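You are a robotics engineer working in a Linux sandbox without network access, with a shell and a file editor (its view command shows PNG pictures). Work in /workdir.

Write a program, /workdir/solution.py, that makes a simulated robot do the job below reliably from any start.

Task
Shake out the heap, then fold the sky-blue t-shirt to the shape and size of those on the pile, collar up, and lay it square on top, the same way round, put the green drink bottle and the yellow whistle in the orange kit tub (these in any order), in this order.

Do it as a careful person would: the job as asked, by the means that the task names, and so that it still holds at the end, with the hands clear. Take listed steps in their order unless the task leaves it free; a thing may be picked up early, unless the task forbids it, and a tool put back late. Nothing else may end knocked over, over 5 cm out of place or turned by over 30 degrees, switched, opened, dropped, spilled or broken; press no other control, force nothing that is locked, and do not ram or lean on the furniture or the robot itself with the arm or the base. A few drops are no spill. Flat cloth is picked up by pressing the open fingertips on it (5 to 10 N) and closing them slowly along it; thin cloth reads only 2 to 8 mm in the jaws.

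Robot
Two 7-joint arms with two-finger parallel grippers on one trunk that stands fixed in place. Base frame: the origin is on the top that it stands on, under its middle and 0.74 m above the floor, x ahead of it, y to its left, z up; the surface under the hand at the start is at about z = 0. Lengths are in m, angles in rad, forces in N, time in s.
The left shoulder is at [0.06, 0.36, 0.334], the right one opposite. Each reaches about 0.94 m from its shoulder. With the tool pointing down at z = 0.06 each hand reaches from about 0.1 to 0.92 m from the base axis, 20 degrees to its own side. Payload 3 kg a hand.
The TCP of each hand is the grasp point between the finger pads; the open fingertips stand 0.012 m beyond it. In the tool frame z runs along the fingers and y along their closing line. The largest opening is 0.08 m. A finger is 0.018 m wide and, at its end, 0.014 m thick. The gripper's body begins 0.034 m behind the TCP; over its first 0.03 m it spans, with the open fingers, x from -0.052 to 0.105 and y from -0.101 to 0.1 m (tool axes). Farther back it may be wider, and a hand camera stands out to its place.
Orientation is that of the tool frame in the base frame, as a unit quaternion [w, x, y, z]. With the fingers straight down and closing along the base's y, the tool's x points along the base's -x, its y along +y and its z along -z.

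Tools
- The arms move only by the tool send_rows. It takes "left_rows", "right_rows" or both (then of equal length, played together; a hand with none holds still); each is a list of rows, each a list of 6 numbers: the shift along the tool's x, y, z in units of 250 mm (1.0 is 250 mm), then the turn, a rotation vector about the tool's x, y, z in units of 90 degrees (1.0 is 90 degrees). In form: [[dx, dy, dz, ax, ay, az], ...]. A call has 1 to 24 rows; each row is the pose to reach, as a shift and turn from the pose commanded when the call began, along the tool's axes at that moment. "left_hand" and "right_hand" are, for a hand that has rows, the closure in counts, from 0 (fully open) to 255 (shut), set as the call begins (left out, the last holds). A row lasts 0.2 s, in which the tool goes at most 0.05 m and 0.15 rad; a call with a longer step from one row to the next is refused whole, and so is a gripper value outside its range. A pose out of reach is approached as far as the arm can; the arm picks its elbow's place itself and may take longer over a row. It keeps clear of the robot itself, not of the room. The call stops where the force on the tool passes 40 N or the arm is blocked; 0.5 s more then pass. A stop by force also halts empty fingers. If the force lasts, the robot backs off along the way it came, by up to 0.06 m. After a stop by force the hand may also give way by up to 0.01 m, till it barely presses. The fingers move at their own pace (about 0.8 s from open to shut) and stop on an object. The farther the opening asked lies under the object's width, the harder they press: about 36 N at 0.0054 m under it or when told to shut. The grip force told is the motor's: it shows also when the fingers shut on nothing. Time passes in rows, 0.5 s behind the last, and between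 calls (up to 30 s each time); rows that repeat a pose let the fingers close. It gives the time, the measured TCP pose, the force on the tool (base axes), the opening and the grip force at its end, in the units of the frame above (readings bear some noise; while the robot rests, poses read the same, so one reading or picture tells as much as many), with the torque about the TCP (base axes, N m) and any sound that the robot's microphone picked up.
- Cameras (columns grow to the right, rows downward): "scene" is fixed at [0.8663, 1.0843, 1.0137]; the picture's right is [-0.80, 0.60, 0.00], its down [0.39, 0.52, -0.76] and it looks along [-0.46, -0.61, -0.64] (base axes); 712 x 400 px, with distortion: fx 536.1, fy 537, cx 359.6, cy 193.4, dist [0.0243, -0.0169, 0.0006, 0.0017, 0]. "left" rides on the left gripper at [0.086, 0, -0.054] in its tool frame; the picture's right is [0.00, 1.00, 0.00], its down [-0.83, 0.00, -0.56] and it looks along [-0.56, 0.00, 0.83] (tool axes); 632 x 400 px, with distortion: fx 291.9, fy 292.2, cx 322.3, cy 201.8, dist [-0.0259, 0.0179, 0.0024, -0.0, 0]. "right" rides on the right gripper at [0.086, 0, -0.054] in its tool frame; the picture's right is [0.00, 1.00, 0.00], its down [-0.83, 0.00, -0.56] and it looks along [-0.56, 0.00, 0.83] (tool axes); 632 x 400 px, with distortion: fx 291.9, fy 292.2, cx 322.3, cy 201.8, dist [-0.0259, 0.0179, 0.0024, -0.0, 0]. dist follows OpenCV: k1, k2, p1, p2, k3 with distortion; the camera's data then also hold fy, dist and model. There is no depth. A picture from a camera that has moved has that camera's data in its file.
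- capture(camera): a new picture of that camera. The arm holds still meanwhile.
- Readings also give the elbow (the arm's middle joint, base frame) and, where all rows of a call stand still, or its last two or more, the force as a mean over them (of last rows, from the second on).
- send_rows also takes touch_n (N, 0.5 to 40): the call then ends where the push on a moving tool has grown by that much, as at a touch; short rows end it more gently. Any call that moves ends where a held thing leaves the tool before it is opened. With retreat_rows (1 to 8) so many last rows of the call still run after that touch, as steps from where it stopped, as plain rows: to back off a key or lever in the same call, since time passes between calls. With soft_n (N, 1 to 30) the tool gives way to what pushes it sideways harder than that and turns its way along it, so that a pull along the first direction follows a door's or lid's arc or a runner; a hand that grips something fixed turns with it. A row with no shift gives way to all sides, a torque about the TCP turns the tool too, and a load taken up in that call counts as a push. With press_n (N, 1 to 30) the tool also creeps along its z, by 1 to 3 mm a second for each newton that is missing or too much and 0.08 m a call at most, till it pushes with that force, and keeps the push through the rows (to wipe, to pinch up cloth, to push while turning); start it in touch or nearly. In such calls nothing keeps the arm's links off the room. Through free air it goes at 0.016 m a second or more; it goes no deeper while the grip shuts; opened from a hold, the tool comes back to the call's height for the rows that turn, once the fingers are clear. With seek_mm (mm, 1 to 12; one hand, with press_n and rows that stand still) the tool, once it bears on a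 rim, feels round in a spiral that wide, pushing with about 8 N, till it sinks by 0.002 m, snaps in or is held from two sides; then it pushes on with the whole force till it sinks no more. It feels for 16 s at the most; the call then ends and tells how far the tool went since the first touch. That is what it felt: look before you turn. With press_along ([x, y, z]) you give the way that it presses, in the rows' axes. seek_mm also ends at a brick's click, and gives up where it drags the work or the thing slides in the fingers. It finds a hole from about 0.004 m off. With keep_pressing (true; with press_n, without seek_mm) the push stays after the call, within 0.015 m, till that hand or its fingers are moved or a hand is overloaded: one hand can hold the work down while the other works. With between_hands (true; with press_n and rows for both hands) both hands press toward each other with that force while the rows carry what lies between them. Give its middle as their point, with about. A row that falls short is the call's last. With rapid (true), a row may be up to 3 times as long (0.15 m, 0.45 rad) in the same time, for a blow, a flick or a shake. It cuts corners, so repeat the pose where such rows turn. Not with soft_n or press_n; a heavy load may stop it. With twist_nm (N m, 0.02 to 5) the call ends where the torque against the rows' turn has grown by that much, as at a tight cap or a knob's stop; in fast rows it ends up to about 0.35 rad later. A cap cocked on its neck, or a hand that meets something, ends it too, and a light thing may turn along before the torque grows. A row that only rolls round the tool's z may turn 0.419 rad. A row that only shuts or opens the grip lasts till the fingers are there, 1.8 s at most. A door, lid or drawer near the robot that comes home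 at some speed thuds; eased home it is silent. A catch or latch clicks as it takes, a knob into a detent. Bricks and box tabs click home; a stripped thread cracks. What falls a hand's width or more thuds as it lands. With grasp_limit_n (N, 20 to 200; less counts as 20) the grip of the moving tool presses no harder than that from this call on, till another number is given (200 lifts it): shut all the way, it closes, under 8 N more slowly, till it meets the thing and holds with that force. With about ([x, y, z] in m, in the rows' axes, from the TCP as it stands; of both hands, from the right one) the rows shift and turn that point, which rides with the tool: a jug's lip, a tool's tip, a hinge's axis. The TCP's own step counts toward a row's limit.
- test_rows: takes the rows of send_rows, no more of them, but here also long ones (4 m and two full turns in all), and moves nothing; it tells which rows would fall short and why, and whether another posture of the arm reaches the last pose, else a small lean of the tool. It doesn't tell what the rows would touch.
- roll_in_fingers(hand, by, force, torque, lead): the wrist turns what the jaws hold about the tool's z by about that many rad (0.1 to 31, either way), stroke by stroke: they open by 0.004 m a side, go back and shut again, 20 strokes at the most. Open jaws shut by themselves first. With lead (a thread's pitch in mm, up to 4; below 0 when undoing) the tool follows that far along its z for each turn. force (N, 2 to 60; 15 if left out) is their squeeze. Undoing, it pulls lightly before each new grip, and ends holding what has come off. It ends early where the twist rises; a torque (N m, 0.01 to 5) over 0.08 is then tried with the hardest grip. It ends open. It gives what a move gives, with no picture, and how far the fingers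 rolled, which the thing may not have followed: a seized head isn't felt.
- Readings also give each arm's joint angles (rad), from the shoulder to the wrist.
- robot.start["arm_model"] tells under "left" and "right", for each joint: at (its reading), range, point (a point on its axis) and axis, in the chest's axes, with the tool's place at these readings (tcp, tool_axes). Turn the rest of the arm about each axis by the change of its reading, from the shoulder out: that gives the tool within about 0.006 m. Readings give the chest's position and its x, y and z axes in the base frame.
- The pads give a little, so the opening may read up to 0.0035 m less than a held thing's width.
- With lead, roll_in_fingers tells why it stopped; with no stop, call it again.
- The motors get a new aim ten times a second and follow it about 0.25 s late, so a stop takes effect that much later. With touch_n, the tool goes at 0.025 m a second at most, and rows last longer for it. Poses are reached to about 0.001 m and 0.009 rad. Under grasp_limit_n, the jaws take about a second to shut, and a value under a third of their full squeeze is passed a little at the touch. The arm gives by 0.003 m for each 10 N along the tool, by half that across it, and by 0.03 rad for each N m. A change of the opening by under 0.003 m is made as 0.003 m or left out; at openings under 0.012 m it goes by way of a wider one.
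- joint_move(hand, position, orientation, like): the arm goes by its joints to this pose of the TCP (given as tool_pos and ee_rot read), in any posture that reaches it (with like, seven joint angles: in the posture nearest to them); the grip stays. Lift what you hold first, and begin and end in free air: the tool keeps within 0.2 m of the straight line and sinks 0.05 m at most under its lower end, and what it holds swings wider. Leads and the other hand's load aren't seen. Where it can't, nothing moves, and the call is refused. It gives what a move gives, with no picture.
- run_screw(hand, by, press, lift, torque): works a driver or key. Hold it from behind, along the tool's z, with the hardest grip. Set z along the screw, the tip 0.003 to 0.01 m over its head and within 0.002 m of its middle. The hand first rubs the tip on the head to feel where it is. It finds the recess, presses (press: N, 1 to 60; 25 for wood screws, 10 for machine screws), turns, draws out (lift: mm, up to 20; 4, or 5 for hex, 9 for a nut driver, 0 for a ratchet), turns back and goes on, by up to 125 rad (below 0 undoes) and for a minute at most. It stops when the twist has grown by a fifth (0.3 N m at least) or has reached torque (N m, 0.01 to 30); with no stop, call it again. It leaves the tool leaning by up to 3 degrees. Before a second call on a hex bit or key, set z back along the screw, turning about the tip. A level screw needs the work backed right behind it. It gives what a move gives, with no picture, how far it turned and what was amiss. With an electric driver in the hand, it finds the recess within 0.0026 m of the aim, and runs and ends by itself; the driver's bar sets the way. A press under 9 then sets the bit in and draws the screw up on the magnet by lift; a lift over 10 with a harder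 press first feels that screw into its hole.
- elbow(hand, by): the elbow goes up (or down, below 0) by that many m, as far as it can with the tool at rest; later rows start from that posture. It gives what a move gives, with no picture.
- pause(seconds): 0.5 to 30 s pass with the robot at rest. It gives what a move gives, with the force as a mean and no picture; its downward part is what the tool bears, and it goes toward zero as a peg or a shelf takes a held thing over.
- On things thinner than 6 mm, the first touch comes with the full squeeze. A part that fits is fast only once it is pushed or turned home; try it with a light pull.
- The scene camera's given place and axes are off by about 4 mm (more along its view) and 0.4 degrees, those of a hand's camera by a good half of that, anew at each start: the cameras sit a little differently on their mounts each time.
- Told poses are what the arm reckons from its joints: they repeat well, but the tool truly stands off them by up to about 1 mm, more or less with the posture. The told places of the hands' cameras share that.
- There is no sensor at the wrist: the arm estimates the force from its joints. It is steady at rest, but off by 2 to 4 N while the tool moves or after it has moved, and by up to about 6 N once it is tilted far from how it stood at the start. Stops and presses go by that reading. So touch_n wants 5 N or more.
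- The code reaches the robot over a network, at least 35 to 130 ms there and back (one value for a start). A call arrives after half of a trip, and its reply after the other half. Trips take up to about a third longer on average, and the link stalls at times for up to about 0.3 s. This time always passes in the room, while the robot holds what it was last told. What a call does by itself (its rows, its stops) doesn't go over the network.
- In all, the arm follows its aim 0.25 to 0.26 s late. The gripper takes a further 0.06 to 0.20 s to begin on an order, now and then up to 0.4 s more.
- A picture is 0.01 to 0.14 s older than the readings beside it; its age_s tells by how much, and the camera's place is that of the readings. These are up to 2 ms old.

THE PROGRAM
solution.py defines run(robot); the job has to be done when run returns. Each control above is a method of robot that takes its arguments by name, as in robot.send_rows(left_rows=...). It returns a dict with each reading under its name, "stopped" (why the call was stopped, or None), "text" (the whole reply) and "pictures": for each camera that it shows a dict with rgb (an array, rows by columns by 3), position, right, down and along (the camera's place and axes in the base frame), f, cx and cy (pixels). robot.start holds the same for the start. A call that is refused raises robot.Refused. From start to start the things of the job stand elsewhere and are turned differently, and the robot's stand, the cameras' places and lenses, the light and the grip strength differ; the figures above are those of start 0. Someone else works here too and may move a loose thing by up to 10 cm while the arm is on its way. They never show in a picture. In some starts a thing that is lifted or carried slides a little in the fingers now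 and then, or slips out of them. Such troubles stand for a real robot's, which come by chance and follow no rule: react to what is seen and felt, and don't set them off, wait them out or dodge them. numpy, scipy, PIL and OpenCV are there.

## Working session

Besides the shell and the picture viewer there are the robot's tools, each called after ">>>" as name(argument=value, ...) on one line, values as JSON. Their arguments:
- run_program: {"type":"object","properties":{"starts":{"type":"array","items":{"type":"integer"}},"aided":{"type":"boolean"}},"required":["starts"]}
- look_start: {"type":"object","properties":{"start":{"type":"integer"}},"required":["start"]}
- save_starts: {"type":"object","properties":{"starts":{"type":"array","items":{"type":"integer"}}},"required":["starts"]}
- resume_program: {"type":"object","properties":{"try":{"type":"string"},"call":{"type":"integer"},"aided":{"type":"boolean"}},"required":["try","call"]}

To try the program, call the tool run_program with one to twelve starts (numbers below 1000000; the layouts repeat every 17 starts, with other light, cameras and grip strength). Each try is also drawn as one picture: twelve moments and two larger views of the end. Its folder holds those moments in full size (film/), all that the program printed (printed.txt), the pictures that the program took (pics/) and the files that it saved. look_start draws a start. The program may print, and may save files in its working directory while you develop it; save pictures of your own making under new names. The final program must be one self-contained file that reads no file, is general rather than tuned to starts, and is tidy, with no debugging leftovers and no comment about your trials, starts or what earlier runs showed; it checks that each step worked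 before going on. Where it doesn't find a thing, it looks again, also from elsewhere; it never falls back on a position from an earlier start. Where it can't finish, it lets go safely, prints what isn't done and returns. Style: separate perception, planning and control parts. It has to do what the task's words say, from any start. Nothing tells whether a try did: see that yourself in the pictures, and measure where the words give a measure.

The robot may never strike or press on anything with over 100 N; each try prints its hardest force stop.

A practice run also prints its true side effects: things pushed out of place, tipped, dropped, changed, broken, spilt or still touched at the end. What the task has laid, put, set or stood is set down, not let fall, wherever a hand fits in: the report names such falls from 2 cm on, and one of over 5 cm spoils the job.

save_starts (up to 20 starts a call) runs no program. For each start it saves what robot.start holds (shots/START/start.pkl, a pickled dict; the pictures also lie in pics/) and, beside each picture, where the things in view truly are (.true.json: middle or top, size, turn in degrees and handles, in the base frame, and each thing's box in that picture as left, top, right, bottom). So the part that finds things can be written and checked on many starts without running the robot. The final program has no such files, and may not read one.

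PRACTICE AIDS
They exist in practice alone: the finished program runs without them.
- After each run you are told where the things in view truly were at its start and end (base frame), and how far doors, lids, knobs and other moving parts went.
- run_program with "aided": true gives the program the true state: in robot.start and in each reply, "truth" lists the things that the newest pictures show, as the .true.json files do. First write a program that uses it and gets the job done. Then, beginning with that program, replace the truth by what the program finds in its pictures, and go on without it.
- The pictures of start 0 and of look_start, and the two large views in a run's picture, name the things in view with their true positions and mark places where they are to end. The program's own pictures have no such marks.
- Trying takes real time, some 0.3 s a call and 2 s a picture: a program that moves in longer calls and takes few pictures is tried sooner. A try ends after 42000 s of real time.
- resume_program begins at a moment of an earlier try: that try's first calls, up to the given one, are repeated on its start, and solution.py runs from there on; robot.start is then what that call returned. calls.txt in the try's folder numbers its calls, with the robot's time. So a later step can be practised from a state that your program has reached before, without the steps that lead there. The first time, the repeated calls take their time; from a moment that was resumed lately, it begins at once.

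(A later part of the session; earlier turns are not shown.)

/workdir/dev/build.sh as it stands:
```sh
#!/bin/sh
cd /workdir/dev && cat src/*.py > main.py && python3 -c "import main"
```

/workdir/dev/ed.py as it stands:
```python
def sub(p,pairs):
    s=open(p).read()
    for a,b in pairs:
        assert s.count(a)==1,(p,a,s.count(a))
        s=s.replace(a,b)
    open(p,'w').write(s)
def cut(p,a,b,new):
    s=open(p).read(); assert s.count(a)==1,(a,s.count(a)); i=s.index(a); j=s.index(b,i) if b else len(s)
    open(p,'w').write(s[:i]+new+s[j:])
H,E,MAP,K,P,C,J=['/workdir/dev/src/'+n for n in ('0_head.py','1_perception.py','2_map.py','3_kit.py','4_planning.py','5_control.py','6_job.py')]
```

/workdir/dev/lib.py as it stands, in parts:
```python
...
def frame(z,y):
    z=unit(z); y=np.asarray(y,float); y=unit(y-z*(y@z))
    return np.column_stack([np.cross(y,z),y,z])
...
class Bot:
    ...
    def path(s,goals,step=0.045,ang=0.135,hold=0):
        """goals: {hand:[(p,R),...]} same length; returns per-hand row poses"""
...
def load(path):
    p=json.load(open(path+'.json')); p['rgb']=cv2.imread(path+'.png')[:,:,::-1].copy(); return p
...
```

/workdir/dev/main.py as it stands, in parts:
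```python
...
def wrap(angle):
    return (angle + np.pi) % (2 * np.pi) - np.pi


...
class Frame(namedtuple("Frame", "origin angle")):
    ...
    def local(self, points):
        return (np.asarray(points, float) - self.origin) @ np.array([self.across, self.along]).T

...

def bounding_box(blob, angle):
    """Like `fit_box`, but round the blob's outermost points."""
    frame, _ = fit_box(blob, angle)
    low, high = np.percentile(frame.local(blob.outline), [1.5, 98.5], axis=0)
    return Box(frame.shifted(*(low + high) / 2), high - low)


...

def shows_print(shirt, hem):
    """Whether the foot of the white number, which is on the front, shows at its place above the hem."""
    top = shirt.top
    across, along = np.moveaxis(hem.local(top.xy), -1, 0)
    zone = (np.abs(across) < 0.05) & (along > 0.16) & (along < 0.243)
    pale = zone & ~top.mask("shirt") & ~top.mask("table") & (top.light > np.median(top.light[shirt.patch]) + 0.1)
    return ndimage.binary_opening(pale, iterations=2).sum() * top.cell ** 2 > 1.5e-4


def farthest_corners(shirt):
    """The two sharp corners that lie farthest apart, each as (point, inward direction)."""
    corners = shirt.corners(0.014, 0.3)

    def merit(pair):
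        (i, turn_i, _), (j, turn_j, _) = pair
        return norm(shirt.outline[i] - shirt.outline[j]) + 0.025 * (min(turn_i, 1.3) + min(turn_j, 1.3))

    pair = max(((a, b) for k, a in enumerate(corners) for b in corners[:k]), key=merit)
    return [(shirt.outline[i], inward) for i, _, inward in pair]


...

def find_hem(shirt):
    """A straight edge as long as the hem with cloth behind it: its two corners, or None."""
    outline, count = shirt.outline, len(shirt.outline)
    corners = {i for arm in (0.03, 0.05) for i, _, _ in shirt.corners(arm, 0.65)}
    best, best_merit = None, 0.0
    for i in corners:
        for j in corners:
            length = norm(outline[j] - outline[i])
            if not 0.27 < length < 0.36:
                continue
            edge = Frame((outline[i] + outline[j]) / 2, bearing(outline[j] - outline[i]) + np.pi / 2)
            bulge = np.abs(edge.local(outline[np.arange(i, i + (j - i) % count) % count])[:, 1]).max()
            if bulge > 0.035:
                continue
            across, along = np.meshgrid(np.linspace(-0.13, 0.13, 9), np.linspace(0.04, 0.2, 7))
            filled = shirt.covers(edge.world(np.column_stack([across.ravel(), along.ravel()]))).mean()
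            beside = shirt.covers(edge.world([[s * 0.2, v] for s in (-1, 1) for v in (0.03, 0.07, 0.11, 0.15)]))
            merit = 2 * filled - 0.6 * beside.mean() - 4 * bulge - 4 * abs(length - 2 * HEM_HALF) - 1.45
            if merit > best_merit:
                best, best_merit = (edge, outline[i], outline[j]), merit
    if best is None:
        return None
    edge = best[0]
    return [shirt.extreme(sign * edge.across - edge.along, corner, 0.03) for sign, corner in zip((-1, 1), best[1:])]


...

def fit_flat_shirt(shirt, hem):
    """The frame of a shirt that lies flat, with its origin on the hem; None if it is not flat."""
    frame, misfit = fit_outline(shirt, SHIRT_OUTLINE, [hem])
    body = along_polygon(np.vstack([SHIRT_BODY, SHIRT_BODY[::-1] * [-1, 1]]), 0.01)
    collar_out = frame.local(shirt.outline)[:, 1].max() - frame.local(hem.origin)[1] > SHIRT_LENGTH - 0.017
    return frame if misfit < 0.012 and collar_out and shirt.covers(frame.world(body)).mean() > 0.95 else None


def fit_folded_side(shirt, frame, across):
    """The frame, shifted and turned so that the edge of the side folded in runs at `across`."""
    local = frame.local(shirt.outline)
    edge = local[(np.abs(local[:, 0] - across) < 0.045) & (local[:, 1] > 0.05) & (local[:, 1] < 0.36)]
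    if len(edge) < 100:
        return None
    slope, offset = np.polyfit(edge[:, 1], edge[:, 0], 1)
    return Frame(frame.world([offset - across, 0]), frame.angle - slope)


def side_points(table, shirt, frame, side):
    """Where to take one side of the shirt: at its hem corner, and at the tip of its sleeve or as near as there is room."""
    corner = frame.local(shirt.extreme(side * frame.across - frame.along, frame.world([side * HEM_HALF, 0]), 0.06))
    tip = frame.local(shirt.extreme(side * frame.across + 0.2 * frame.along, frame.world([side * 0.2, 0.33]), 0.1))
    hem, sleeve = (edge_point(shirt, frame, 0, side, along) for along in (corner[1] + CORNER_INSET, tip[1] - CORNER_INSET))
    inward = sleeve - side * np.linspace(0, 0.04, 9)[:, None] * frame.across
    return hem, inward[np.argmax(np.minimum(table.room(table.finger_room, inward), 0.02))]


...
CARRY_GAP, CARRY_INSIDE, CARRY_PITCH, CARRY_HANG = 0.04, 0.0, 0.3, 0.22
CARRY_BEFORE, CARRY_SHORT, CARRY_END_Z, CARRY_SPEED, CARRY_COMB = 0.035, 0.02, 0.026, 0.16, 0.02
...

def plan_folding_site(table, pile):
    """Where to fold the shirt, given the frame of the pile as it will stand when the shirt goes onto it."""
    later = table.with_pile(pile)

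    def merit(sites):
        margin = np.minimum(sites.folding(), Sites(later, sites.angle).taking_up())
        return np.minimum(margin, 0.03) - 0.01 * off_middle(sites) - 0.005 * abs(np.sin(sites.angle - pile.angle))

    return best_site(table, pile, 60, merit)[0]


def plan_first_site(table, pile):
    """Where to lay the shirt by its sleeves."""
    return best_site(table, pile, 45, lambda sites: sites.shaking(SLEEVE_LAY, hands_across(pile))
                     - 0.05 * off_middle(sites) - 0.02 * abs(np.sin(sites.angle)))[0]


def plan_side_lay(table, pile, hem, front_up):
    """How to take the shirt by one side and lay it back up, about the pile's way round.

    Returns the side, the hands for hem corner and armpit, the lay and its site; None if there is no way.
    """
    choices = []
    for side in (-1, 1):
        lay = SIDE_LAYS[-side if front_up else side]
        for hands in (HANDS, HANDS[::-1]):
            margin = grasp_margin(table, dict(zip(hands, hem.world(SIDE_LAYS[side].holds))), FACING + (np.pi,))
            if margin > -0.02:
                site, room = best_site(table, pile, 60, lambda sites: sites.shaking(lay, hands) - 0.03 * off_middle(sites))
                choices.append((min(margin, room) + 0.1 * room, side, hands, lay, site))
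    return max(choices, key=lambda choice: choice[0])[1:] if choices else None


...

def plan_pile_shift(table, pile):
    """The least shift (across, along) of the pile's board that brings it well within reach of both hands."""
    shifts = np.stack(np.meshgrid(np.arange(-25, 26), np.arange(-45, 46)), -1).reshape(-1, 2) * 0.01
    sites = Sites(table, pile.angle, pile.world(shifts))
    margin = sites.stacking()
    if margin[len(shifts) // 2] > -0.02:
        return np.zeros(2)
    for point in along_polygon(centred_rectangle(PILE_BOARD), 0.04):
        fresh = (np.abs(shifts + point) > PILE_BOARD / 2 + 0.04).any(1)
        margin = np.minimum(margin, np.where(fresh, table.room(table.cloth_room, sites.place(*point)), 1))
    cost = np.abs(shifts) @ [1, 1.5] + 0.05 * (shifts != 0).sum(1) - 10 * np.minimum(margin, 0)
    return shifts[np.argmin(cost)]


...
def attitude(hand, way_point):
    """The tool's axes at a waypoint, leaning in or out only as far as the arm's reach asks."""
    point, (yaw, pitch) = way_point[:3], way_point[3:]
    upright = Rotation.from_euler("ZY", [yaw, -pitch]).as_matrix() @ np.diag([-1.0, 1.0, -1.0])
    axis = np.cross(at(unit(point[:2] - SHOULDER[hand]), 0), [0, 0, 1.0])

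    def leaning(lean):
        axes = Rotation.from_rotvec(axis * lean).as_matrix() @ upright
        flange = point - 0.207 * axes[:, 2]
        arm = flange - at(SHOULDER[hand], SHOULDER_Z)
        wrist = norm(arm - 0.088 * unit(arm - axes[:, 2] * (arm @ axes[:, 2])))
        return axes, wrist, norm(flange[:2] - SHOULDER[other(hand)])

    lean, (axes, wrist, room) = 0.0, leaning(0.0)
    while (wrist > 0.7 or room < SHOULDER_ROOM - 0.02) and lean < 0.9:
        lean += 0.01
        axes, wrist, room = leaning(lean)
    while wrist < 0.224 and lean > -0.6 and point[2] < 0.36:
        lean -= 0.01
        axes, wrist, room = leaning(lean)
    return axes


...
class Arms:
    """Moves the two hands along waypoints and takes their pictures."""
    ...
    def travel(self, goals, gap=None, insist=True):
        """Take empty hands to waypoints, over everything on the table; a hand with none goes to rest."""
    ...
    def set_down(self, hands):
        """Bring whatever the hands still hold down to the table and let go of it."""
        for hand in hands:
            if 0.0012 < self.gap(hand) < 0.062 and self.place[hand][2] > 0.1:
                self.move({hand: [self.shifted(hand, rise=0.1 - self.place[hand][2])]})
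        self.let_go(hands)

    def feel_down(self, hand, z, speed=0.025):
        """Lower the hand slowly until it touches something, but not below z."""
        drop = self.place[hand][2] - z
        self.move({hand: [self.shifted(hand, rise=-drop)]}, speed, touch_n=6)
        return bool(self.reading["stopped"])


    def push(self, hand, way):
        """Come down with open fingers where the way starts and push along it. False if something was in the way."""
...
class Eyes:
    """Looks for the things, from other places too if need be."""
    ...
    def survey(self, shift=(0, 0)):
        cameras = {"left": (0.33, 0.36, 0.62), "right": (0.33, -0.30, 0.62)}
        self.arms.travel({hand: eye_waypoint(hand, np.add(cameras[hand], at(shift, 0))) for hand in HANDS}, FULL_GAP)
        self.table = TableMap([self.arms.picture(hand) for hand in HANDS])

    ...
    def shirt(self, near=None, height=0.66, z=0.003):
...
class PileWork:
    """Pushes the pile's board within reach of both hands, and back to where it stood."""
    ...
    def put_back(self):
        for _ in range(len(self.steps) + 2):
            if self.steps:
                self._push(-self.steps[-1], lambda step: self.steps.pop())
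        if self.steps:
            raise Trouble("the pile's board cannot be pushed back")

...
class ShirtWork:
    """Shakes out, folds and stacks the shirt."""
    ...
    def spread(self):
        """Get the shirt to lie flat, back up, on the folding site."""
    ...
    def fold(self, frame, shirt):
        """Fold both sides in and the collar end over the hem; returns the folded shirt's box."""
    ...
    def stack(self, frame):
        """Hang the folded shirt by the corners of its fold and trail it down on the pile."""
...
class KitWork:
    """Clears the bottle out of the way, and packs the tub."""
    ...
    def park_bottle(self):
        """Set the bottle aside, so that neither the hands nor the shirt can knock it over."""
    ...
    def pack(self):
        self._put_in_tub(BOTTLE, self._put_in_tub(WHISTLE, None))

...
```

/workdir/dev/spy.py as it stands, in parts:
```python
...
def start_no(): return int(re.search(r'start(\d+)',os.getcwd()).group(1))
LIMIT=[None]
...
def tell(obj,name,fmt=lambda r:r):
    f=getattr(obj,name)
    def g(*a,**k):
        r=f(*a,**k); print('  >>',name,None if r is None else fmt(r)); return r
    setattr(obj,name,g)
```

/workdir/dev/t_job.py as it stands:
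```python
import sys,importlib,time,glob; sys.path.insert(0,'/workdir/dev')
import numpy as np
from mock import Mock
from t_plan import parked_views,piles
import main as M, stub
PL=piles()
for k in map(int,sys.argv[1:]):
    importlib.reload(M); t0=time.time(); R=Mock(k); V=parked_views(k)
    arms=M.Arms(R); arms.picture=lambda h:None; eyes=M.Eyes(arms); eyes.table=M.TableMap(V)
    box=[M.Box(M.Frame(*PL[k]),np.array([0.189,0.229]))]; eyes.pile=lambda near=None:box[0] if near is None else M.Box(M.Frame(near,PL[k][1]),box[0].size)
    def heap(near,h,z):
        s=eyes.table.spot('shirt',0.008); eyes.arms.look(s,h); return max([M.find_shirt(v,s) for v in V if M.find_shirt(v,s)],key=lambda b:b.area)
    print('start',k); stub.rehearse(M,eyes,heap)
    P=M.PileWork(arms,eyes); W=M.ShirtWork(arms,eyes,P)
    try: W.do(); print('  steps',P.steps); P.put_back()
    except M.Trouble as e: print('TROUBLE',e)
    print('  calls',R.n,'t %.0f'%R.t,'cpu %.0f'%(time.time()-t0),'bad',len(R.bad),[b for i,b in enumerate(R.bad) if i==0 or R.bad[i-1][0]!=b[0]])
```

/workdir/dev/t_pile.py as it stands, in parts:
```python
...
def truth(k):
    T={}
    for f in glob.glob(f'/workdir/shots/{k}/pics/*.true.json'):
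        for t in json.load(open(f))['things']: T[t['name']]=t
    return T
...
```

```bash
cd /workdir; sed -n '/\[72\]/,/\[100\]/p' runs/016_start0/log.txt | cut -c1-200 | head -60; ls runs/016_start0 runs/016_start0/film; for k in 2 3 4 6; do grep -B1 -A1 "out of reach" runs/016_start$k/log.txt | cut -c1-220; done
```

```text
[72] do/fold/let_go/mv t=130.7 real=699 L=[0.571 0.259 0.139] F=[-2 -2  0] g=0.0399 q=-0.1 0.2 0.3 R=[0.678 0.151 0.141] F=[ 1  1 -1] g=0.04 q=0.7 1.0 -0.0
[73] look/travel/mv t=133.8 real=715 L=[0.116 0.616 0.362] F=[-3 -2  2] g=0.0799 q=-0.9 -0.7 -0.3 R=[ 0.357 -0.429  0.499] F=[ 1 -2  2] g=0.0799 q=0.3 -0.8 -0.3
[74] capture left pile/look/picture
[75] hover/travel/mv t=136.2 real=732 L=[-0.053  0.59   0.13 ] F=[-2 -1  3] g=0.0799 q=-1.1 -1.0 -1.5
[76] ph/push/feel_down/mv t=142.8 real=767 L=[-0.053  0.59   0.016] F=[-2 -1  1] g=0.0799 q=-1.2 0.3 -0.6
[77] _push/ph/push/mv t=146.0 real=841 L=[0.081 0.598 0.025] F=[-3 -2  2] g=0.0799 q=-0.9 0.2 -0.5 STOP=stopped in row 13 (left hand): the force on the tool passed its limit at 42 N (the readings are 
         h0 [0.392, 0.563, 0.002] h1 [0.381, 0.636, 0.001] s2 [0.476, 0.694, 0.001] s3 [0.343, 0.594, 0.006] n [0.402, 0.732, 0.005] open 0.19 top 0.112
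[78] _push/ph/push/mv t=147.4 real=878 L=[0.068 0.598 0.125] F=[-2 -1 -1] g=0.0799 q=-1.1 -0.4 -0.7
      ['stops so far: 1, the hardest at 42 N']
  pushed False
[79] look/travel/mv t=149.6 real=890 L=[0.113 0.619 0.363] F=[-2  0  0] g=0.0799 q=-1.5 -0.6 0.1
      ['stops so far: 1, the hardest at 42 N']
[80] capture left pile/look/picture
[81] hover/travel/mv t=151.7 real=902 L=[0.056 0.606 0.129] F=[-3 -2  0] g=0.0799 q=-1.0 -0.4 -0.8
      ['stops so far: 1, the hardest at 42 N']
[82] ph/push/feel_down/mv t=157.0 real=928 L=[0.057 0.606 0.022] F=[-2 -3  4] g=0.0799 q=-0.7 0.3 -0.8 STOP=stopped in row 23 (left hand): the force on the tool changed by as much as was asked; the co
[83] _push/ph/push/mv t=158.7 real=937 L=[0.045 0.607 0.123] F=[-3  0  0] g=0.0799 q=-1.0 -0.4 -0.9
      ['stops so far: 1, the hardest at 42 N']
  pushed False
[84] look/travel/mv t=160.8 real=947 L=[0.241 0.601 0.363] F=[-2  1  1] g=0.0799 q=-1.2 -0.5 0.2
      ['stops so far: 1, the hardest at 42 N']
[85] capture left pile/look/picture
[86] hover/travel/mv t=162.9 real=957 L=[0.055 0.606 0.13 ] F=[-2 -1  1] g=0.0799 q=-1.0 -0.4 -0.8
      ['stops so far: 1, the hardest at 42 N']
[87] ph/push/feel_down/mv t=168.2 real=977 L=[0.055 0.605 0.022] F=[-3 -1  1] g=0.0799 q=-0.7 0.3 -0.8 STOP=stopped in row 23 (left hand): the force on the tool changed by as much as was asked; the co
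[88] _push/ph/push/mv t=169.9 real=984 L=[0.043 0.607 0.123] F=[-2  0 -1] g=0.0799 q=-1.0 -0.4 -0.9
      ['stops so far: 1, the hardest at 42 N']
  pushed False
[89] look/travel/mv t=172.1 real=993 L=[0.238 0.601 0.364] F=[-2  0  1] g=0.0799 q=-1.2 -0.5 0.2
      ['stops so far: 1, the hardest at 42 N']
[90] capture left pile/look/picture
[91] hover/travel/mv t=174.2 real=1008 L=[0.054 0.607 0.13 ] F=[-3 -2  0] g=0.0799 q=-1.1 -0.4 -0.8
      ['stops so far: 1, the hardest at 42 N']
[92] ph/push/feel_down/mv t=179.5 real=1029 L=[0.054 0.607 0.022] F=[-4 -3  1] g=0.0799 q=-0.7 0.3 -0.8 STOP=stopped in row 23 (left hand): the force on the tool changed by as much as was asked; the c
[93] _push/ph/push/mv t=181.2 real=1036 L=[0.042 0.609 0.123] F=[-2 -1  0] g=0.0799 q=-1.1 -0.4 -0.9
      ['stops so far: 1, the hardest at 42 N']
  pushed False
[94] look/travel/mv t=183.4 real=1046 L=[0.238 0.601 0.363] F=[-5  0  0] g=0.0799 q=-1.2 -0.5 0.3
      ['stops so far: 1, the hardest at 42 N']
[95] capture left pile/look/picture
[96] hover/travel/mv t=185.5 real=1056 L=[0.056 0.606 0.13 ] F=[-2  0  2] g=0.0799 q=-1.1 -0.4 -0.8
      ['stops so far: 1, the hardest at 42 N']
[97] ph/push/feel_down/mv t=190.8 real=1076 L=[0.055 0.606 0.022] F=[-2 -2  1] g=0.0799 q=-0.8 0.3 -0.7 STOP=stopped in row 23 (left hand): the force on the tool changed by as much as was asked; the c
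[98] _push/ph/push/mv t=192.4 real=1083 L=[0.043 0.608 0.122] F=[-3 -3  1] g=0.0799 q=-1.1 -0.4 -0.9
      ['stops so far: 1, the hardest at 42 N']
  pushed False
Traceback (most recent call last):
  File "/workdir/dev/spy.py", line 36, in run
    try: f(Spy(robot)); msg='ok'
         ~^^^^^^^^^^^^
  File "solution.py", line 22, in run
    W.do(); P.put_back(); clip[0]=False; del arms.holds
    ~~~~^^
  File "/workdir/dev/main.py", line 1433, in do
    return self.stack(self.fold(*self.spread()))
           ~~~~~~~~~~^^^^^^^^^^^^^^^^^^^^^^^^^^^
  File "/workdir/dev/main.py", line 1569, in stack
    pile = self.pile.bring()
  File "/workdir/dev/main.py", line 1405, in bring
    raise Trouble("the pile does not come within reach of both hands")
runs/016_start0:
calls.pkl
calls.txt
film
film.png
log.txt
pics
printed.txt
solution.py
truth.pkl

runs/016_start0/film:
00_0s.png
01_12s.png
02_34s.png
03_51s.png
04_63s.png
05_83s.png
06_95s.png
07_113s.png
08_128s.png
09_146s.png
10_180s.png
11_192s.png
[61] hover/travel/mv t=106.7 real=733 L=[ 0.634 -0.089  0.157] F=[-1 -2  0] g=0.0444 q=0.0 1.0 0.9 R=[ 0.554 -0.217  0.129] F=[0 2 2] g=0.0447 q=-0.7 0.4 0.9
      ['left hand out of reach, approached as far as the arm can: row 10 (row 10: the arm would meet the other arm; short by 0.025 m and 0.0 rad)']
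[62] hover/travel/mv t=108.4 real=742 L=[ 0.634 -0.087  0.13 ] F=[0 0 0] g=0.0444 q=0.0 1.0 0.8
[94] look/travel/_unwind/mv t=161.1 real=1166 L=[ 0.634 -0.268  0.204] F=[ 0  0 -1] g=0.0181 q=-1.9 -1.2 2.2
      ['left hand out of reach, approached as far as the arm can: row 2 (row 2: the arm would meet the other arm; short by 0.047 m and 0.017 rad)']
[95] stack/shirt/look/travel/_unwind t=165.8 real=1182 L=[0.359 0.429 0.5  ] F=[-1 -1  0] g=0.0181 q=-0.2 -0.8 0.0 joint_move
[91] hover/travel/mv t=166.2 real=850 L=[ 0.592 -0.076  0.204] F=[0 0 0] g=0.045 q=-0.1 0.8 1.0 R=[ 0.523 -0.228  0.188] F=[0 0 1] g=0.045 q=-1.3 -0.8 1.6
      ['left hand out of reach, approached as far as the arm can: row 9 (row 9: the arm would meet the other arm; short by 0.03 m and 0.105 rad)']
[92] hover/travel/mv t=168.1 real=857 L=[ 0.603 -0.1    0.13 ] F=[ 0  1 -1] g=0.045 q=-0.1 1.1 1.1
[63] hover/travel/mv t=118.1 real=732 L=[ 0.593 -0.081  0.201] F=[-1 -1 -1] g=0.0447 q=-0.1 0.8 1.0 R=[ 0.522 -0.227  0.19 ] F=[0 0 2] g=0.045 q=-1.3 -0.6 1.6
      ['left hand out of reach, approached as far as the arm can: row 9 (row 9: the arm would meet the other arm; short by 0.024 m and 0.07 rad)']
[64] hover/travel/mv t=120.6 real=744 L=[ 0.605 -0.098  0.131] F=[ 1 -1  0] g=0.0447 q=-0.1 1.1 1.1
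```

```bash
cd /workdir; python3 - <<'E'
from PIL import Image
import glob,pickle
fs=['runs/016_start0/film/09_146s.png','runs/016_start0/film/10_180s.png']
ims=[Image.open(f).convert('RGB') for f in fs]
ps=sorted(glob.glob('runs/016_start0/pics/*.png'))
print(ps)
ims+= [Image.open(p).convert('RGB') for p in ps if any(k in p for k in('074','085'))][:2]
W=max(i.width for i in ims);H=max(i.height for i in ims)
o=Image.new('RGB',(2*W,2*H))
for k,i in enumerate(ims): o.paste(i,((k%2)*W,(k//2)*H))
o.save('viz/a.png');print(o.size)
t=pickle.load(open('runs/016_start0/truth.pkl','rb'))
for n,d in t:
    if n in(74,80,85):
        for k,v in d.items(): print(n,k,{a:b for a,b in v.items() if a in('middle','top','size','turn','turn_deg')})
E
```

```text
['runs/016_start0/pics/000_left.png', 'runs/016_start0/pics/000_right.png', 'runs/016_start0/pics/000_scene.png', 'runs/016_start0/pics/002_left.png', 'runs/016_start0/pics/003_right.png', 'runs/016_start0/pics/005_right.png', 'runs/016_start0/pics/008_left.png', 'runs/016_start0/pics/012_right.png', 'runs/016_start0/pics/024_left.png', 'runs/016_start0/pics/025_right.png', 'runs/016_start0/pics/027_left.png', 'runs/016_start0/pics/030_left.png', 'runs/016_start0/pics/038_left.png', 'runs/016_start0/pics/050_right.png', 'runs/016_start0/pics/060_left.png', 'runs/016_start0/pics/070_left.png', 'runs/016_start0/pics/077_left.png', 'runs/016_start0/pics/085_left.png', 'runs/016_start0/pics/093_left.png', 'runs/016_start0/pics/101_left.png', 'runs/016_start0/pics/107_left.png', 'runs/016_start0/pics/113_left.png', 'runs/016_start0/pics/119_left.png']
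(1280, 800)
74 sky-blue t-shirt {}
74 green drink bottle {'size': [0.054, 0.054, 0.14]}
74 tub {'top': [0.137, -0.11, 0.012], 'size': [0.154, 0.114]}
74 yellow whistle {'size': [0.024, 0.048, 0.019]}
74 folded white t-shirt {'size': [0.189, 0.229, 0.021]}
74 folded blue t-shirt {'size': [0.189, 0.229, 0.021]}
74 shirt board {'size': [0.21, 0.25, 0.008]}
74 orange kit tub {'size': [0.16, 0.12, 0.05]}
74 football kit board {'size': [0.17, 0.21, 0.008]}
74 grill bar board {'size': [0.25, 0.31, 0.025]}
80 sky-blue t-shirt {}
80 green drink bottle {'size': [0.054, 0.054, 0.14]}
80 tub {'top': [0.137, -0.11, 0.012], 'size': [0.154, 0.114]}
80 yellow whistle {'size': [0.024, 0.048, 0.019]}
80 folded white t-shirt {'size': [0.189, 0.229, 0.021]}
80 folded blue t-shirt {'size': [0.189, 0.229, 0.021]}
80 shirt board {'size': [0.21, 0.25, 0.008]}
80 orange kit tub {'size': [0.16, 0.12, 0.05]}
80 football kit board {'size': [0.17, 0.21, 0.008]}
80 grill bar board {'size': [0.25, 0.31, 0.025]}
85 sky-blue t-shirt {}
85 green drink bottle {'size': [0.054, 0.054, 0.14]}
85 tub {'top': [0.137, -0.11, 0.012], 'size': [0.154, 0.114]}
85 yellow whistle {'size': [0.024, 0.048, 0.019]}
85 folded white t-shirt {'size': [0.189, 0.229, 0.021]}
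85 folded blue t-shirt {'size': [0.189, 0.229, 0.021]}
85 shirt board {'size': [0.21, 0.25, 0.008]}
85 orange kit tub {'size': [0.16, 0.12, 0.05]}
85 football kit board {'size': [0.17, 0.21, 0.008]}
85 grill bar board {'size': [0.25, 0.31, 0.025]}
```

View /workdir/viz/a.png

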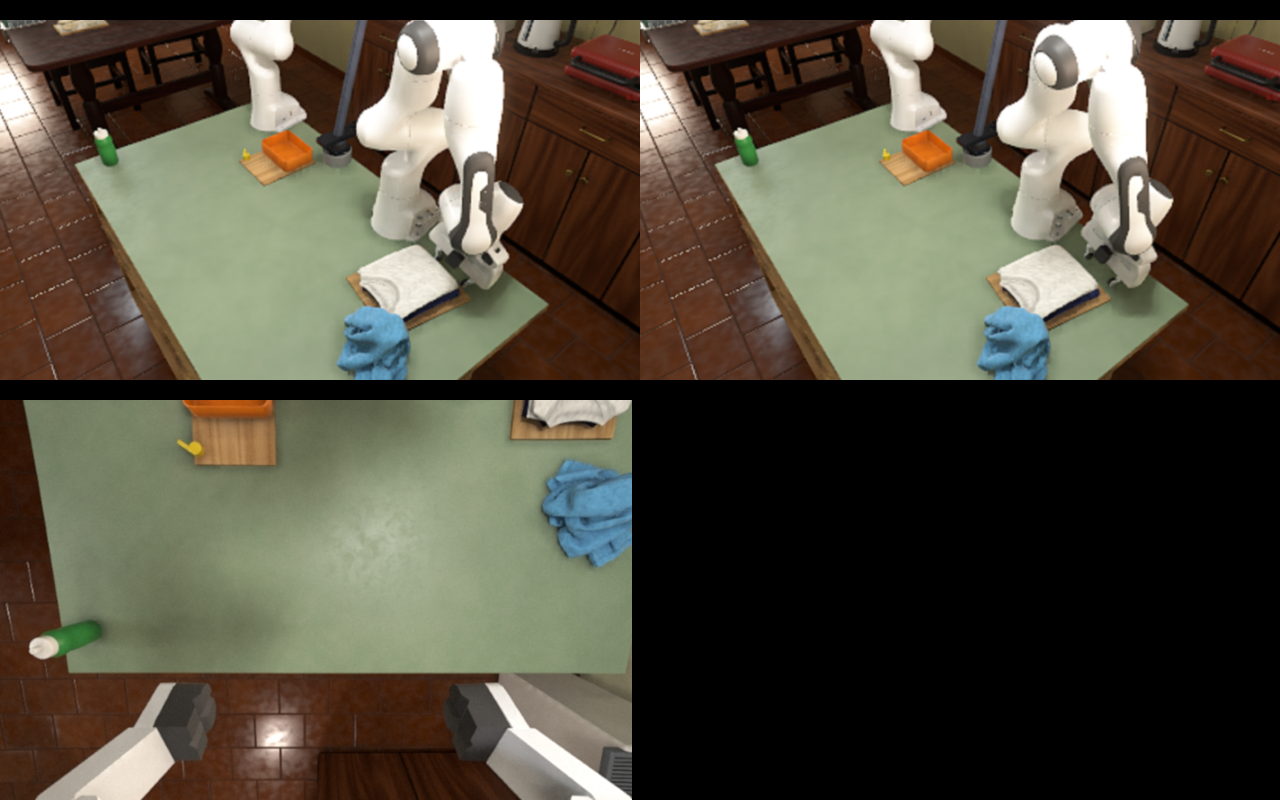

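```bash
cd /workdir/dev; python3 - <<'EOF'
from ed import *
sub(C,[("""    while wrist < 0.224 and lean > -0.6 and point[2] < 0.36:
""","""    # A hand that is pitched to push keeps both fingertips level while it is near the table.
    least = -0.6 if abs(pitch) < 0.25 else max(-0.6, 8 * (0.02 - point[2]))
    while wrist < 0.224 and lean > least and point[2] < 0.36:
"""),("""        return bool(self.reading["stopped"])


""","""        return bool(self.reading["stopped"])

""")])
EOF
cd /workdir; sh dev/build.sh; cat > solution.py <<'EOF'
import sys; sys.path.insert(0,'/workdir/dev')
from spy import *
import main as M
V={0:{},15:dict(CARRY_COMB=0),4:dict(CARRY_INSIDE=.012,CARRY_COMB=0),9:{},10:dict(CARRY_COMB=0),12:dict(CARRY_INSIDE=.005),
   1:{},2:dict(CARRY_COMB=0),3:dict(CARRY_INSIDE=.005,CARRY_COMB=0,CARRY_GAP=.03),5:dict(CARRY_GAP=.03,CARRY_COMB=.015),6:dict(CARRY_SPEED=.23,CARRY_BEFORE=.05),7:dict(CARRY_SPEED=.1,CARRY_GAP=.05)}
@logged
def run(robot):
    LIMIT[0]=5700
    for k,v in V[start_no()].items(): setattr(M,k,v)
    M.SIZE_TOLERANCE=0.07
    arms=M.Arms(robot); eyes=M.Eyes(arms); kit=M.KitWork(arms,eyes)
    for n in ('item','pile'): tell(eyes,n)
    for n in ('plan_folding_site','plan_first_site','plan_pile_shift','find_hem','fit_flat_shirt','fit_folded_side','shows_print','side_points','bounding_box','farthest_corners'): tell(M,n)
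    tell(M,'plan_side_lay',lambda r:(r[0],r[1],r[3])); tell(arms,'pinch'); tell(arms,'push')
    eyes.survey(); kit.park_bottle()
    P=M.PileWork(arms,eyes); W=M.ShirtWork(arms,eyes,P)
    try:
        p=W.stack(W.fold(*W.spread()))
        print('CARRIED',P.box.frame.local(p.frame.origin),np.degrees(M.wrap(p.frame.angle-P.box.frame.angle)),p.size)
        P.put_back()
        if P.box: eyes.shirt(P.box.frame.origin,0.45,M.PILE_TOP+0.005)
    except (M.Trouble,M.Spoilt) as e: print('TROUBLE',e); arms.set_down(M.HANDS)
    kit.pack()
    arms.travel({}, 0.08)
EOF
python3 dev/t_job.py 0 3 2>&1 | tail -4
```

```text
  lay [ 0 -1] at [0.22 0.07] -30
  carry {'left': ([0.39, 0.06, 0.01, -2.09, 0.1], [0.61, -0.27, 0.08, -1.24, 0.3]), 'right': ([0.31, -0.08, 0.01, 1.05, 0.1], [0.66, -0.42, 0.08, 1.9, 0.3])}
  steps []
  calls 52 t 126 cpu 6 bad 0 []
```

>>> run_program(starts=[0,15,4,9,10,12,1,2,3,5,6,7], aided=true)

```text
start 0: the program ran to its end; ended at 362 s after 168 calls; force stops 0; side effects: kt whistle is still touched; picture: runs/017_start0/film.png
truly, at the start (base frame, m): sky-blue t-shirt middle [0.371, 0.65, 0.032], its own corners (two of the hem, then the upper outer ends) [[0.368, 0.571, 0.001], [0.367, 0.643, 0.001], [0.474, 0.69, 0.001], [0.289, 0.602, 0.001]], the middle of its top edge [0.401, 0.731, 0.005], 21% lying open; green drink bottle middle [0.243, 0.091, 0.07], turned 150.0 degrees; tub top [0.137, -0.11, 0.012], turned -90.0 degrees; yellow whistle middle [0.251, -0.194, 0.018], turned -34.0 degrees; folded white t-shirt middle [0.106, 0.566, 0.039], turned -89.0 degrees; folded blue t-shirt middle [0.104, 0.57, 0.018], turned -91.0 degrees; shirt board middle [0.103, 0.569, 0.004], turned -90.0 degrees
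truly, at the end (base frame, m): sky-blue t-shirt middle [0.51, 0.039, 0.007], its own corners (two of the hem, then the upper outer ends) [[0.589, 0.287, 0.002], [0.725, 0.067, 0.006], [0.513, -0.085, 0.001], [0.314, 0.126, 0.011]], the middle of its top edge [0.376, -0.101, 0.007], 84% lying open; green drink bottle middle [0.649, -0.459, 0.07], turned 82.0 degrees; tub top [0.137, -0.11, 0.012], turned -90.0 degrees; yellow whistle middle [0.162, -0.069, 0.087], turned 144.0 degrees; orange kit tub middle [0.137, -0.11, 0.033], turned -90.0 degrees; football kit board middle [0.18, -0.11, 0.004], turned -90.0 degrees
[0] and time.time()-s.t0>LIMIT[0]: raise TimeoutError('practice time limit')
                                               ^^^^^^^^^^^^^^^^^^^^^^^^^^^^^^^^^^^^^^^^^
TimeoutError: practice time limit

start 15: the program ran to its end; ended at 339 s after 163 calls; force stops 4, the hardest at 56 N; side effects: kt pile board was pushed out of place; kt tee is still touched; picture: runs/017_start15/film.png
truly, at the start (base frame, m): sky-blue t-shirt middle [0.308, 0.635, 0.032], its own corners (two of the hem, then the upper outer ends) [[0.312, 0.556, 0.001], [0.304, 0.628, 0.001], [0.407, 0.684, 0.001], [0.231, 0.58, 0.001]], the middle of its top edge [0.331, 0.719, 0.005], 21% lying open; green drink bottle middle [0.205, -0.109, 0.078], turned -85.0 degrees; tub top [0.092, -0.168, 0.012], turned -85.0 degrees; yellow whistle middle [0.217, -0.243, 0.018], turned -50.0 degrees
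truly, at the end (base frame, m): sky-blue t-shirt middle [0.06, 0.546, 0.065], its own corners (two of the hem, then the upper outer ends) [[0.147, 0.63, 0.067], [0.171, 0.552, 0.064], [0.15, 0.508, 0.058], [0.126, 0.587, 0.06]], the middle of its top edge [0.055, 0.46, 0.063], 28% lying open; green drink bottle middle [0.356, -0.506, 0.07], turned -176.0 degrees; tub top [0.091, -0.168, 0.012], turned -85.0 degrees; yellow whistle middle [0.083, -0.131, 0.022], turned 124.0 degrees; orange kit tub middle [0.091, -0.168, 0.033], turned -85.0 degrees; football kit board middle [0.134, -0.165, 0.004], turned -85.0 degrees
[0] and time.time()-s.t0>LIMIT[0]: raise TimeoutError('practice time limit')
                                               ^^^^^^^^^^^^^^^^^^^^^^^^^^^^^^^^^^^^^^^^^
TimeoutError: practice time limit

start 4: the program ran to its end; ended at 307 s after 155 calls; force stops 0; side effects: none; picture: runs/017_start4/film.png
truly, at the start (base frame, m): sky-blue t-shirt middle [0.317, -0.488, 0.032], its own corners (two of the hem, then the upper outer ends) [[0.327, -0.409, 0.001], [0.321, -0.482, 0.001], [0.21, -0.517, 0.001], [0.403, -0.449, 0.001]], the middle of its top edge [0.278, -0.566, 0.005], 21% lying open; green drink bottle middle [0.478, 0.095, 0.027], turned -174.0 degrees; tub top [0.562, 0.299, 0.012], turned 93.0 degrees; yellow whistle middle [0.417, 0.376, 0.018], turned 144.0 degrees; orange kit tub middle [0.562, 0.299, 0.033], turned 93.0 degrees; football kit board middle [0.519, 0.297, 0.004], turned 93.0 degrees; folded white t-shirt middle [0.588, -0.439, 0.039], turned 96.0 degrees; folded blue t-shirt middle [0.588, -0.446, 0.018], turned 93.0 degrees; shirt board middle [0.591, -0.442, 0.004], turned 95.0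 degrees
truly, at the end (base frame, m): sky-blue t-shirt middle [0.611, -0.421, 0.064], its own corners (two of the hem, then the upper outer ends) [[0.48, -0.479, 0.067], [0.54, -0.389, 0.058], [0.606, -0.363, 0.062], [0.578, -0.428, 0.064]], the middle of its top edge [0.519, -0.429, 0.055], 27% lying open; green drink bottle middle [0.563, 0.273, 0.039], turned -157.0 degrees; yellow whistle middle [0.527, 0.234, 0.022], turned -13.0 degrees
ok

start 9: the program ran to its end; ended at 412 s after 204 calls; force stops 1, the hardest at 53 N; side effects: none; picture: runs/017_start9/film.png
truly, at the start (base frame, m): sky-blue t-shirt middle [0.317, -0.449, 0.032], its own corners (two of the hem, then the upper outer ends) [[0.299, -0.372, 0.001], [0.319, -0.442, 0.001], [0.228, -0.514, 0.001], [0.383, -0.383, 0.001]], the middle of its top edge [0.308, -0.536, 0.005], 20% lying open; green drink bottle middle [0.52, 0.175, 0.027], turned 4.0 degrees; tub top [0.563, 0.36, 0.012], turned 90.0 degrees; yellow whistle middle [0.416, 0.462, 0.01], turned -99.0 degrees; orange kit tub middle [0.563, 0.36, 0.033], turned 90.0 degrees; football kit board middle [0.52, 0.36, 0.004], turned 90.0 degrees; folded white t-shirt middle [0.593, -0.33, 0.039], turned 94.0 degrees; folded blue t-shirt middle [0.592, -0.335, 0.018], turned 92.0 degrees; shirt board middle [0.596, -0.333, 0.004], turned 93.0 degrees
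truly, at the end (base frame, m): sky-blue t-shirt middle [0.408, 0.031, 0.005], its own corners (two of the hem, then the upper outer ends) [[0.27, -0.195, 0.002], [0.159, 0.052, 0.006], [0.434, 0.232, 0.009], [0.576, -0.04, 0.014]], the middle of its top edge [0.584, 0.121, 0.002], 89% lying open; green drink bottle middle [0.564, 0.364, 0.039], turned 22.0 degrees; yellow whistle middle [0.595, 0.408, 0.022], turned 170.0 degrees
ok

start 10: the program ran to its end; ended at 324 s after 193 calls; force stops 0; side effects: none; picture: runs/017_start10/film.png
truly, at the start (base frame, m): sky-blue t-shirt middle [0.263, -0.51, 0.032], its own corners (two of the hem, then the upper outer ends) [[0.281, -0.433, 0.001], [0.268, -0.505, 0.001], [0.155, -0.531, 0.001], [0.352, -0.479, 0.001]], the middle of its top edge [0.218, -0.585, 0.005], 20% lying open; green drink bottle middle [0.408, 0.211, 0.078], turned 86.0 degrees; tub top [0.529, 0.253, 0.012], turned 86.0 degrees; yellow whistle middle [0.429, 0.363, 0.011], turned -129.0 degrees; folded white t-shirt middle [0.54, -0.451, 0.039], turned 93.0 degrees; folded blue t-shirt middle [0.54, -0.456, 0.018], turned 90.0 degrees; shirt board middle [0.543, -0.454, 0.004], turned 92.0 degrees; orange kit tub middle [0.529, 0.253, 0.033], turned 86.0 degrees; football kit board middle [0.486, 0.256, 0.004], turned 86.0 degrees
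truly, at the end (base frame, m): sky-blue t-shirt middle [0.559, -0.456, 0.063], its own corners (two of the hem, then the upper outer ends) [[0.485, -0.503, 0.068], [0.466, -0.472, 0.062], [0.495, -0.402, 0.058], [0.546, -0.493, 0.065]], the middle of its top edge [0.451, -0.461, 0.056], 26% lying open; green drink bottle middle [0.522, 0.25, 0.039], turned 161.0 degrees; tub top [0.517, 0.244, 0.012], turned 94.0 degrees; yellow whistle middle [0.495, 0.287, 0.022], turned 160.0 degrees
ok

start 12: the program ran to its end; ended at 286 s after 146 calls; force stops 0; side effects: none; picture: runs/017_start12/film.png
truly, at the start (base frame, m): sky-blue t-shirt middle [0.513, -0.086, 0.032], its own corners (two of the hem, then the upper outer ends) [[0.434, -0.09, 0.001], [0.506, -0.081, 0.001], [0.562, -0.184, 0.001], [0.458, -0.009, 0.001]], the middle of its top edge [0.597, -0.108, 0.005], 20% lying open; green drink bottle middle [0.497, 0.11, 0.07], turned -9.0 degrees; tub top [0.563, 0.26, 0.012], turned 90.0 degrees; yellow whistle middle [0.413, 0.352, 0.015], turned -60.0 degrees; orange kit tub middle [0.563, 0.26, 0.033], turned 90.0 degrees; football kit board middle [0.52, 0.26, 0.004], turned 90.0 degrees
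truly, at the end (base frame, m): sky-blue t-shirt middle [0.564, -0.477, 0.06], its own corners (two of the hem, then the upper outer ends) [[0.486, -0.613, 0.034], [0.421, -0.477, 0.054], [0.517, -0.417, 0.065], [0.566, -0.576, 0.067]], the middle of its top edge [0.487, -0.507, 0.056], 35% lying open; green drink bottle middle [0.572, 0.231, 0.082], turned -25.0 degrees; tub top [0.562, 0.26, 0.012], turned 91.0 degrees; yellow whistle middle [0.546, 0.305, 0.022], turned 166.0 degrees
ok

start 1: the program ran to its end; ended at 251 s after 135 calls; force stops 0; side effects: none; picture: runs/017_start1/film.png
truly, at the start (base frame, m): sky-blue t-shirt middle [0.513, 0.064, 0.032], its own corners (two of the hem, then the upper outer ends) [[0.434, 0.06, 0.001], [0.506, 0.069, 0.001], [0.562, -0.034, 0.001], [0.458, 0.141, 0.001]], the middle of its top edge [0.597, 0.042, 0.005], 20% lying open; green drink bottle middle [0.471, 0.221, 0.027], turned -172.0 degrees; tub top [0.563, 0.415, 0.012], turned 94.0 degrees; yellow whistle middle [0.443, 0.469, 0.018], turned 155.0 degrees; orange kit tub middle [0.563, 0.415, 0.033], turned 94.0 degrees; football kit board middle [0.52, 0.412, 0.004], turned 94.0 degrees
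truly, at the end (base frame, m): sky-blue t-shirt middle [0.606, -0.302, 0.061], its own corners (two of the hem, then the upper outer ends) [[0.514, -0.339, 0.059], [0.528, -0.312, 0.063], [0.56, -0.303, 0.058], [0.622, -0.375, 0.065]], the middle of its top edge [0.504, -0.34, 0.056], 27% lying open; green drink bottle middle [0.569, 0.422, 0.039], turned -20.0 degrees; yellow whistle middle [0.543, 0.46, 0.022], turned 163.0 degrees
ok

start 2: the program ran to its end; ended at 281 s after 149 calls; force stops 1, the hardest at 42 N; side effects: none; picture: runs/017_start2/film.png
truly, at the start (base frame, m): sky-blue t-shirt middle [0.513, -0.086, 0.032], its own corners (two of the hem, then the upper outer ends) [[0.434, -0.09, 0.001], [0.506, -0.081, 0.001], [0.562, -0.184, 0.001], [0.458, -0.009, 0.001]], the middle of its top edge [0.597, -0.108, 0.005], 20% lying open; green drink bottle middle [0.466, 0.195, 0.078], turned 94.0 degrees; tub top [0.579, 0.254, 0.012], turned 94.0 degrees; yellow whistle middle [0.428, 0.3, 0.019], turned 99.0 degrees; orange kit tub middle [0.579, 0.254, 0.033], turned 94.0 degrees; football kit board middle [0.537, 0.251, 0.004], turned 94.0 degrees
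truly, at the end (base frame, m): sky-blue t-shirt middle [0.482, -0.48, 0.061], its own corners (two of the hem, then the upper outer ends) [[0.381, -0.524, 0.063], [0.37, -0.462, 0.064], [0.459, -0.415, 0.061], [0.449, -0.47, 0.069]], the middle of its top edge [0.384, -0.502, 0.061], 28% lying open; green drink bottle middle [0.564, 0.274, 0.082], turned 83.0 degrees; tub top [0.567, 0.241, 0.012], turned 93.0 degrees; yellow whistle middle [0.549, 0.191, 0.022], turned -7.0 degrees
ok

start 3: the program ran to its end; ended at 288 s after 160 calls; force stops 1, the hardest at 52 N; side effects: none; picture: runs/017_start3/film.png
truly, at the start (base frame, m): sky-blue t-shirt middle [0.507, -0.054, 0.032], its own corners (two of the hem, then the upper outer ends) [[0.586, -0.05, 0.001], [0.514, -0.059, 0.001], [0.458, 0.044, 0.001], [0.562, -0.131, 0.001]], the middle of its top edge [0.423, -0.032, 0.005], 21% lying open; green drink bottle middle [0.449, 0.261, 0.078], turned 91.0 degrees; tub top [0.565, 0.314, 0.012], turned 91.0 degrees; yellow whistle middle [0.44, 0.371, 0.018], turned -141.0 degrees; orange kit tub middle [0.565, 0.314, 0.033], turned 91.0 degrees; football kit board middle [0.522, 0.313, 0.004], turned 91.0 degrees
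truly, at the end (base frame, m): sky-blue t-shirt middle [0.299, 0.013, 0.013], its own corners (two of the hem, then the upper outer ends) [[0.206, 0.049, 0.015], [0.256, 0.124, 0.008], [0.382, 0.073, 0.011], [0.297, 0.05, 0.021]], the middle of its top edge [0.232, 0.094, 0.01], 27% lying open; green drink bottle middle [0.566, 0.286, 0.082], turned 77.0 degrees; tub top [0.56, 0.315, 0.012], turned 92.0 degrees; yellow whistle middle [0.543, 0.358, 0.022], turned 164.0 degrees
ok

start 5: the program ran to its end; ended at 146 s after 98 calls; force stops 0; side effects: none; picture: runs/017_start5/film.png
truly, at the start (base frame, m): sky-blue t-shirt middle [0.507, -0.004, 0.032], its own corners (two of the hem, then the upper outer ends) [[0.586, 0.0, 0.001], [0.514, -0.009, 0.001], [0.458, 0.094, 0.001], [0.562, -0.081, 0.001]], the middle of its top edge [0.423, 0.018, 0.005], 21% lying open; green drink bottle middle [0.451, 0.321, 0.078], turned 89.0 degrees; tub top [0.57, 0.369, 0.012], turned 89.0 degrees; yellow whistle middle [0.457, 0.42, 0.018], turned 70.0 degrees; orange kit tub middle [0.57, 0.369, 0.033], turned 89.0 degrees; football kit board middle [0.527, 0.37, 0.004], turned 89.0 degrees
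truly, at the end (base frame, m): sky-blue t-shirt middle [0.449, 0.006, 0.005], its own corners (two of the hem, then the upper outer ends) [[0.276, -0.204, 0.002], [0.192, 0.099, 0.002], [0.475, 0.177, 0.008], [0.565, -0.121, 0.007]], the middle of its top edge [0.639, 0.063, 0.002], 93% lying open; green drink bottle middle [0.213, 0.664, 0.07], turned 133.0 degrees; tub top [0.57, 0.369, 0.012], turned 89.0 degrees; yellow whistle middle [0.457, 0.42, 0.018], turned 70.0 degrees; folded white t-shirt middle [0.548, -0.356, 0.039], turned 83.0 degrees; shirt board middle [0.551, -0.36, 0.004], turned 83.0 degrees; folded blue t-shirt middle [0.55, -0.354, 0.018], turned 81.0 degrees
^^^^^^^^^^^^^^^^^^^^
  File "/workdir/dev/main.py", line 1234, in travel
    raise Trouble("the hands cannot get to where they are needed")
main.Trouble: the hands cannot get to where they are needed

start 6: the program ran to its end; ended at 288 s after 151 calls; force stops 0; side effects: none; picture: runs/017_start6/film.png
truly, at the start (base frame, m): sky-blue t-shirt middle [0.513, -0.036, 0.032], its own corners (two of the hem, then the upper outer ends) [[0.434, -0.04, 0.001], [0.506, -0.031, 0.001], [0.562, -0.134, 0.001], [0.458, 0.041, 0.001]], the middle of its top edge [0.597, -0.058, 0.005], 20% lying open; green drink bottle middle [0.457, 0.23, 0.078], turned 70.0 degrees; tub top [0.577, 0.31, 0.012], turned 90.0 degrees; yellow whistle middle [0.454, 0.343, 0.018], turned -1.0 degrees; orange kit tub middle [0.577, 0.31, 0.033], turned 90.0 degrees; football kit board middle [0.534, 0.31, 0.004], turned 90.0 degrees
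truly, at the end (base frame, m): sky-blue t-shirt middle [0.576, -0.444, 0.062], its own corners (two of the hem, then the upper outer ends) [[0.488, -0.509, 0.063], [0.456, -0.398, 0.062], [0.573, -0.366, 0.063], [0.536, -0.43, 0.056]], the middle of its top edge [0.474, -0.474, 0.058], 29% lying open; green drink bottle middle [0.58, 0.334, 0.082], turned 53.0 degrees; tub top [0.575, 0.31, 0.012], turned 90.0 degrees; yellow whistle middle [0.555, 0.267, 0.022], turned -18.0 degrees
ok

start 7: the program ran to its end; ended at 237 s after 132 calls; force stops 0; side effects: none; picture: runs/017_start7/film.png
truly, at the start (base frame, m): sky-blue t-shirt middle [0.513, 0.064, 0.032], its own corners (two of the hem, then the upper outer ends) [[0.434, 0.06, 0.001], [0.506, 0.069, 0.001], [0.562, -0.034, 0.001], [0.458, 0.141, 0.001]], the middle of its top edge [0.597, 0.042, 0.005], 20% lying open; green drink bottle middle [0.445, 0.36, 0.078], turned 90.0 degrees; tub top [0.563, 0.41, 0.012], turned 90.0 degrees; yellow whistle middle [0.419, 0.475, 0.018], turned -154.0 degrees; orange kit tub middle [0.563, 0.41, 0.033], turned 90.0 degrees; football kit board middle [0.52, 0.41, 0.004], turned 90.0 degrees
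truly, at the end (base frame, m): sky-blue t-shirt middle [0.531, -0.327, 0.06], its own corners (two of the hem, then the upper outer ends) [[0.441, -0.362, 0.066], [0.446, -0.299, 0.068], [0.49, -0.263, 0.06], [0.511, -0.353, 0.066]], the middle of its top edge [0.426, -0.348, 0.057], 27% lying open; green drink bottle middle [0.563, 0.442, 0.082], turned 90.0 degrees; tub top [0.559, 0.409, 0.012], turned 89.0 degrees; yellow whistle middle [0.536, 0.366, 0.022], turned -18.0 degrees
ok
```

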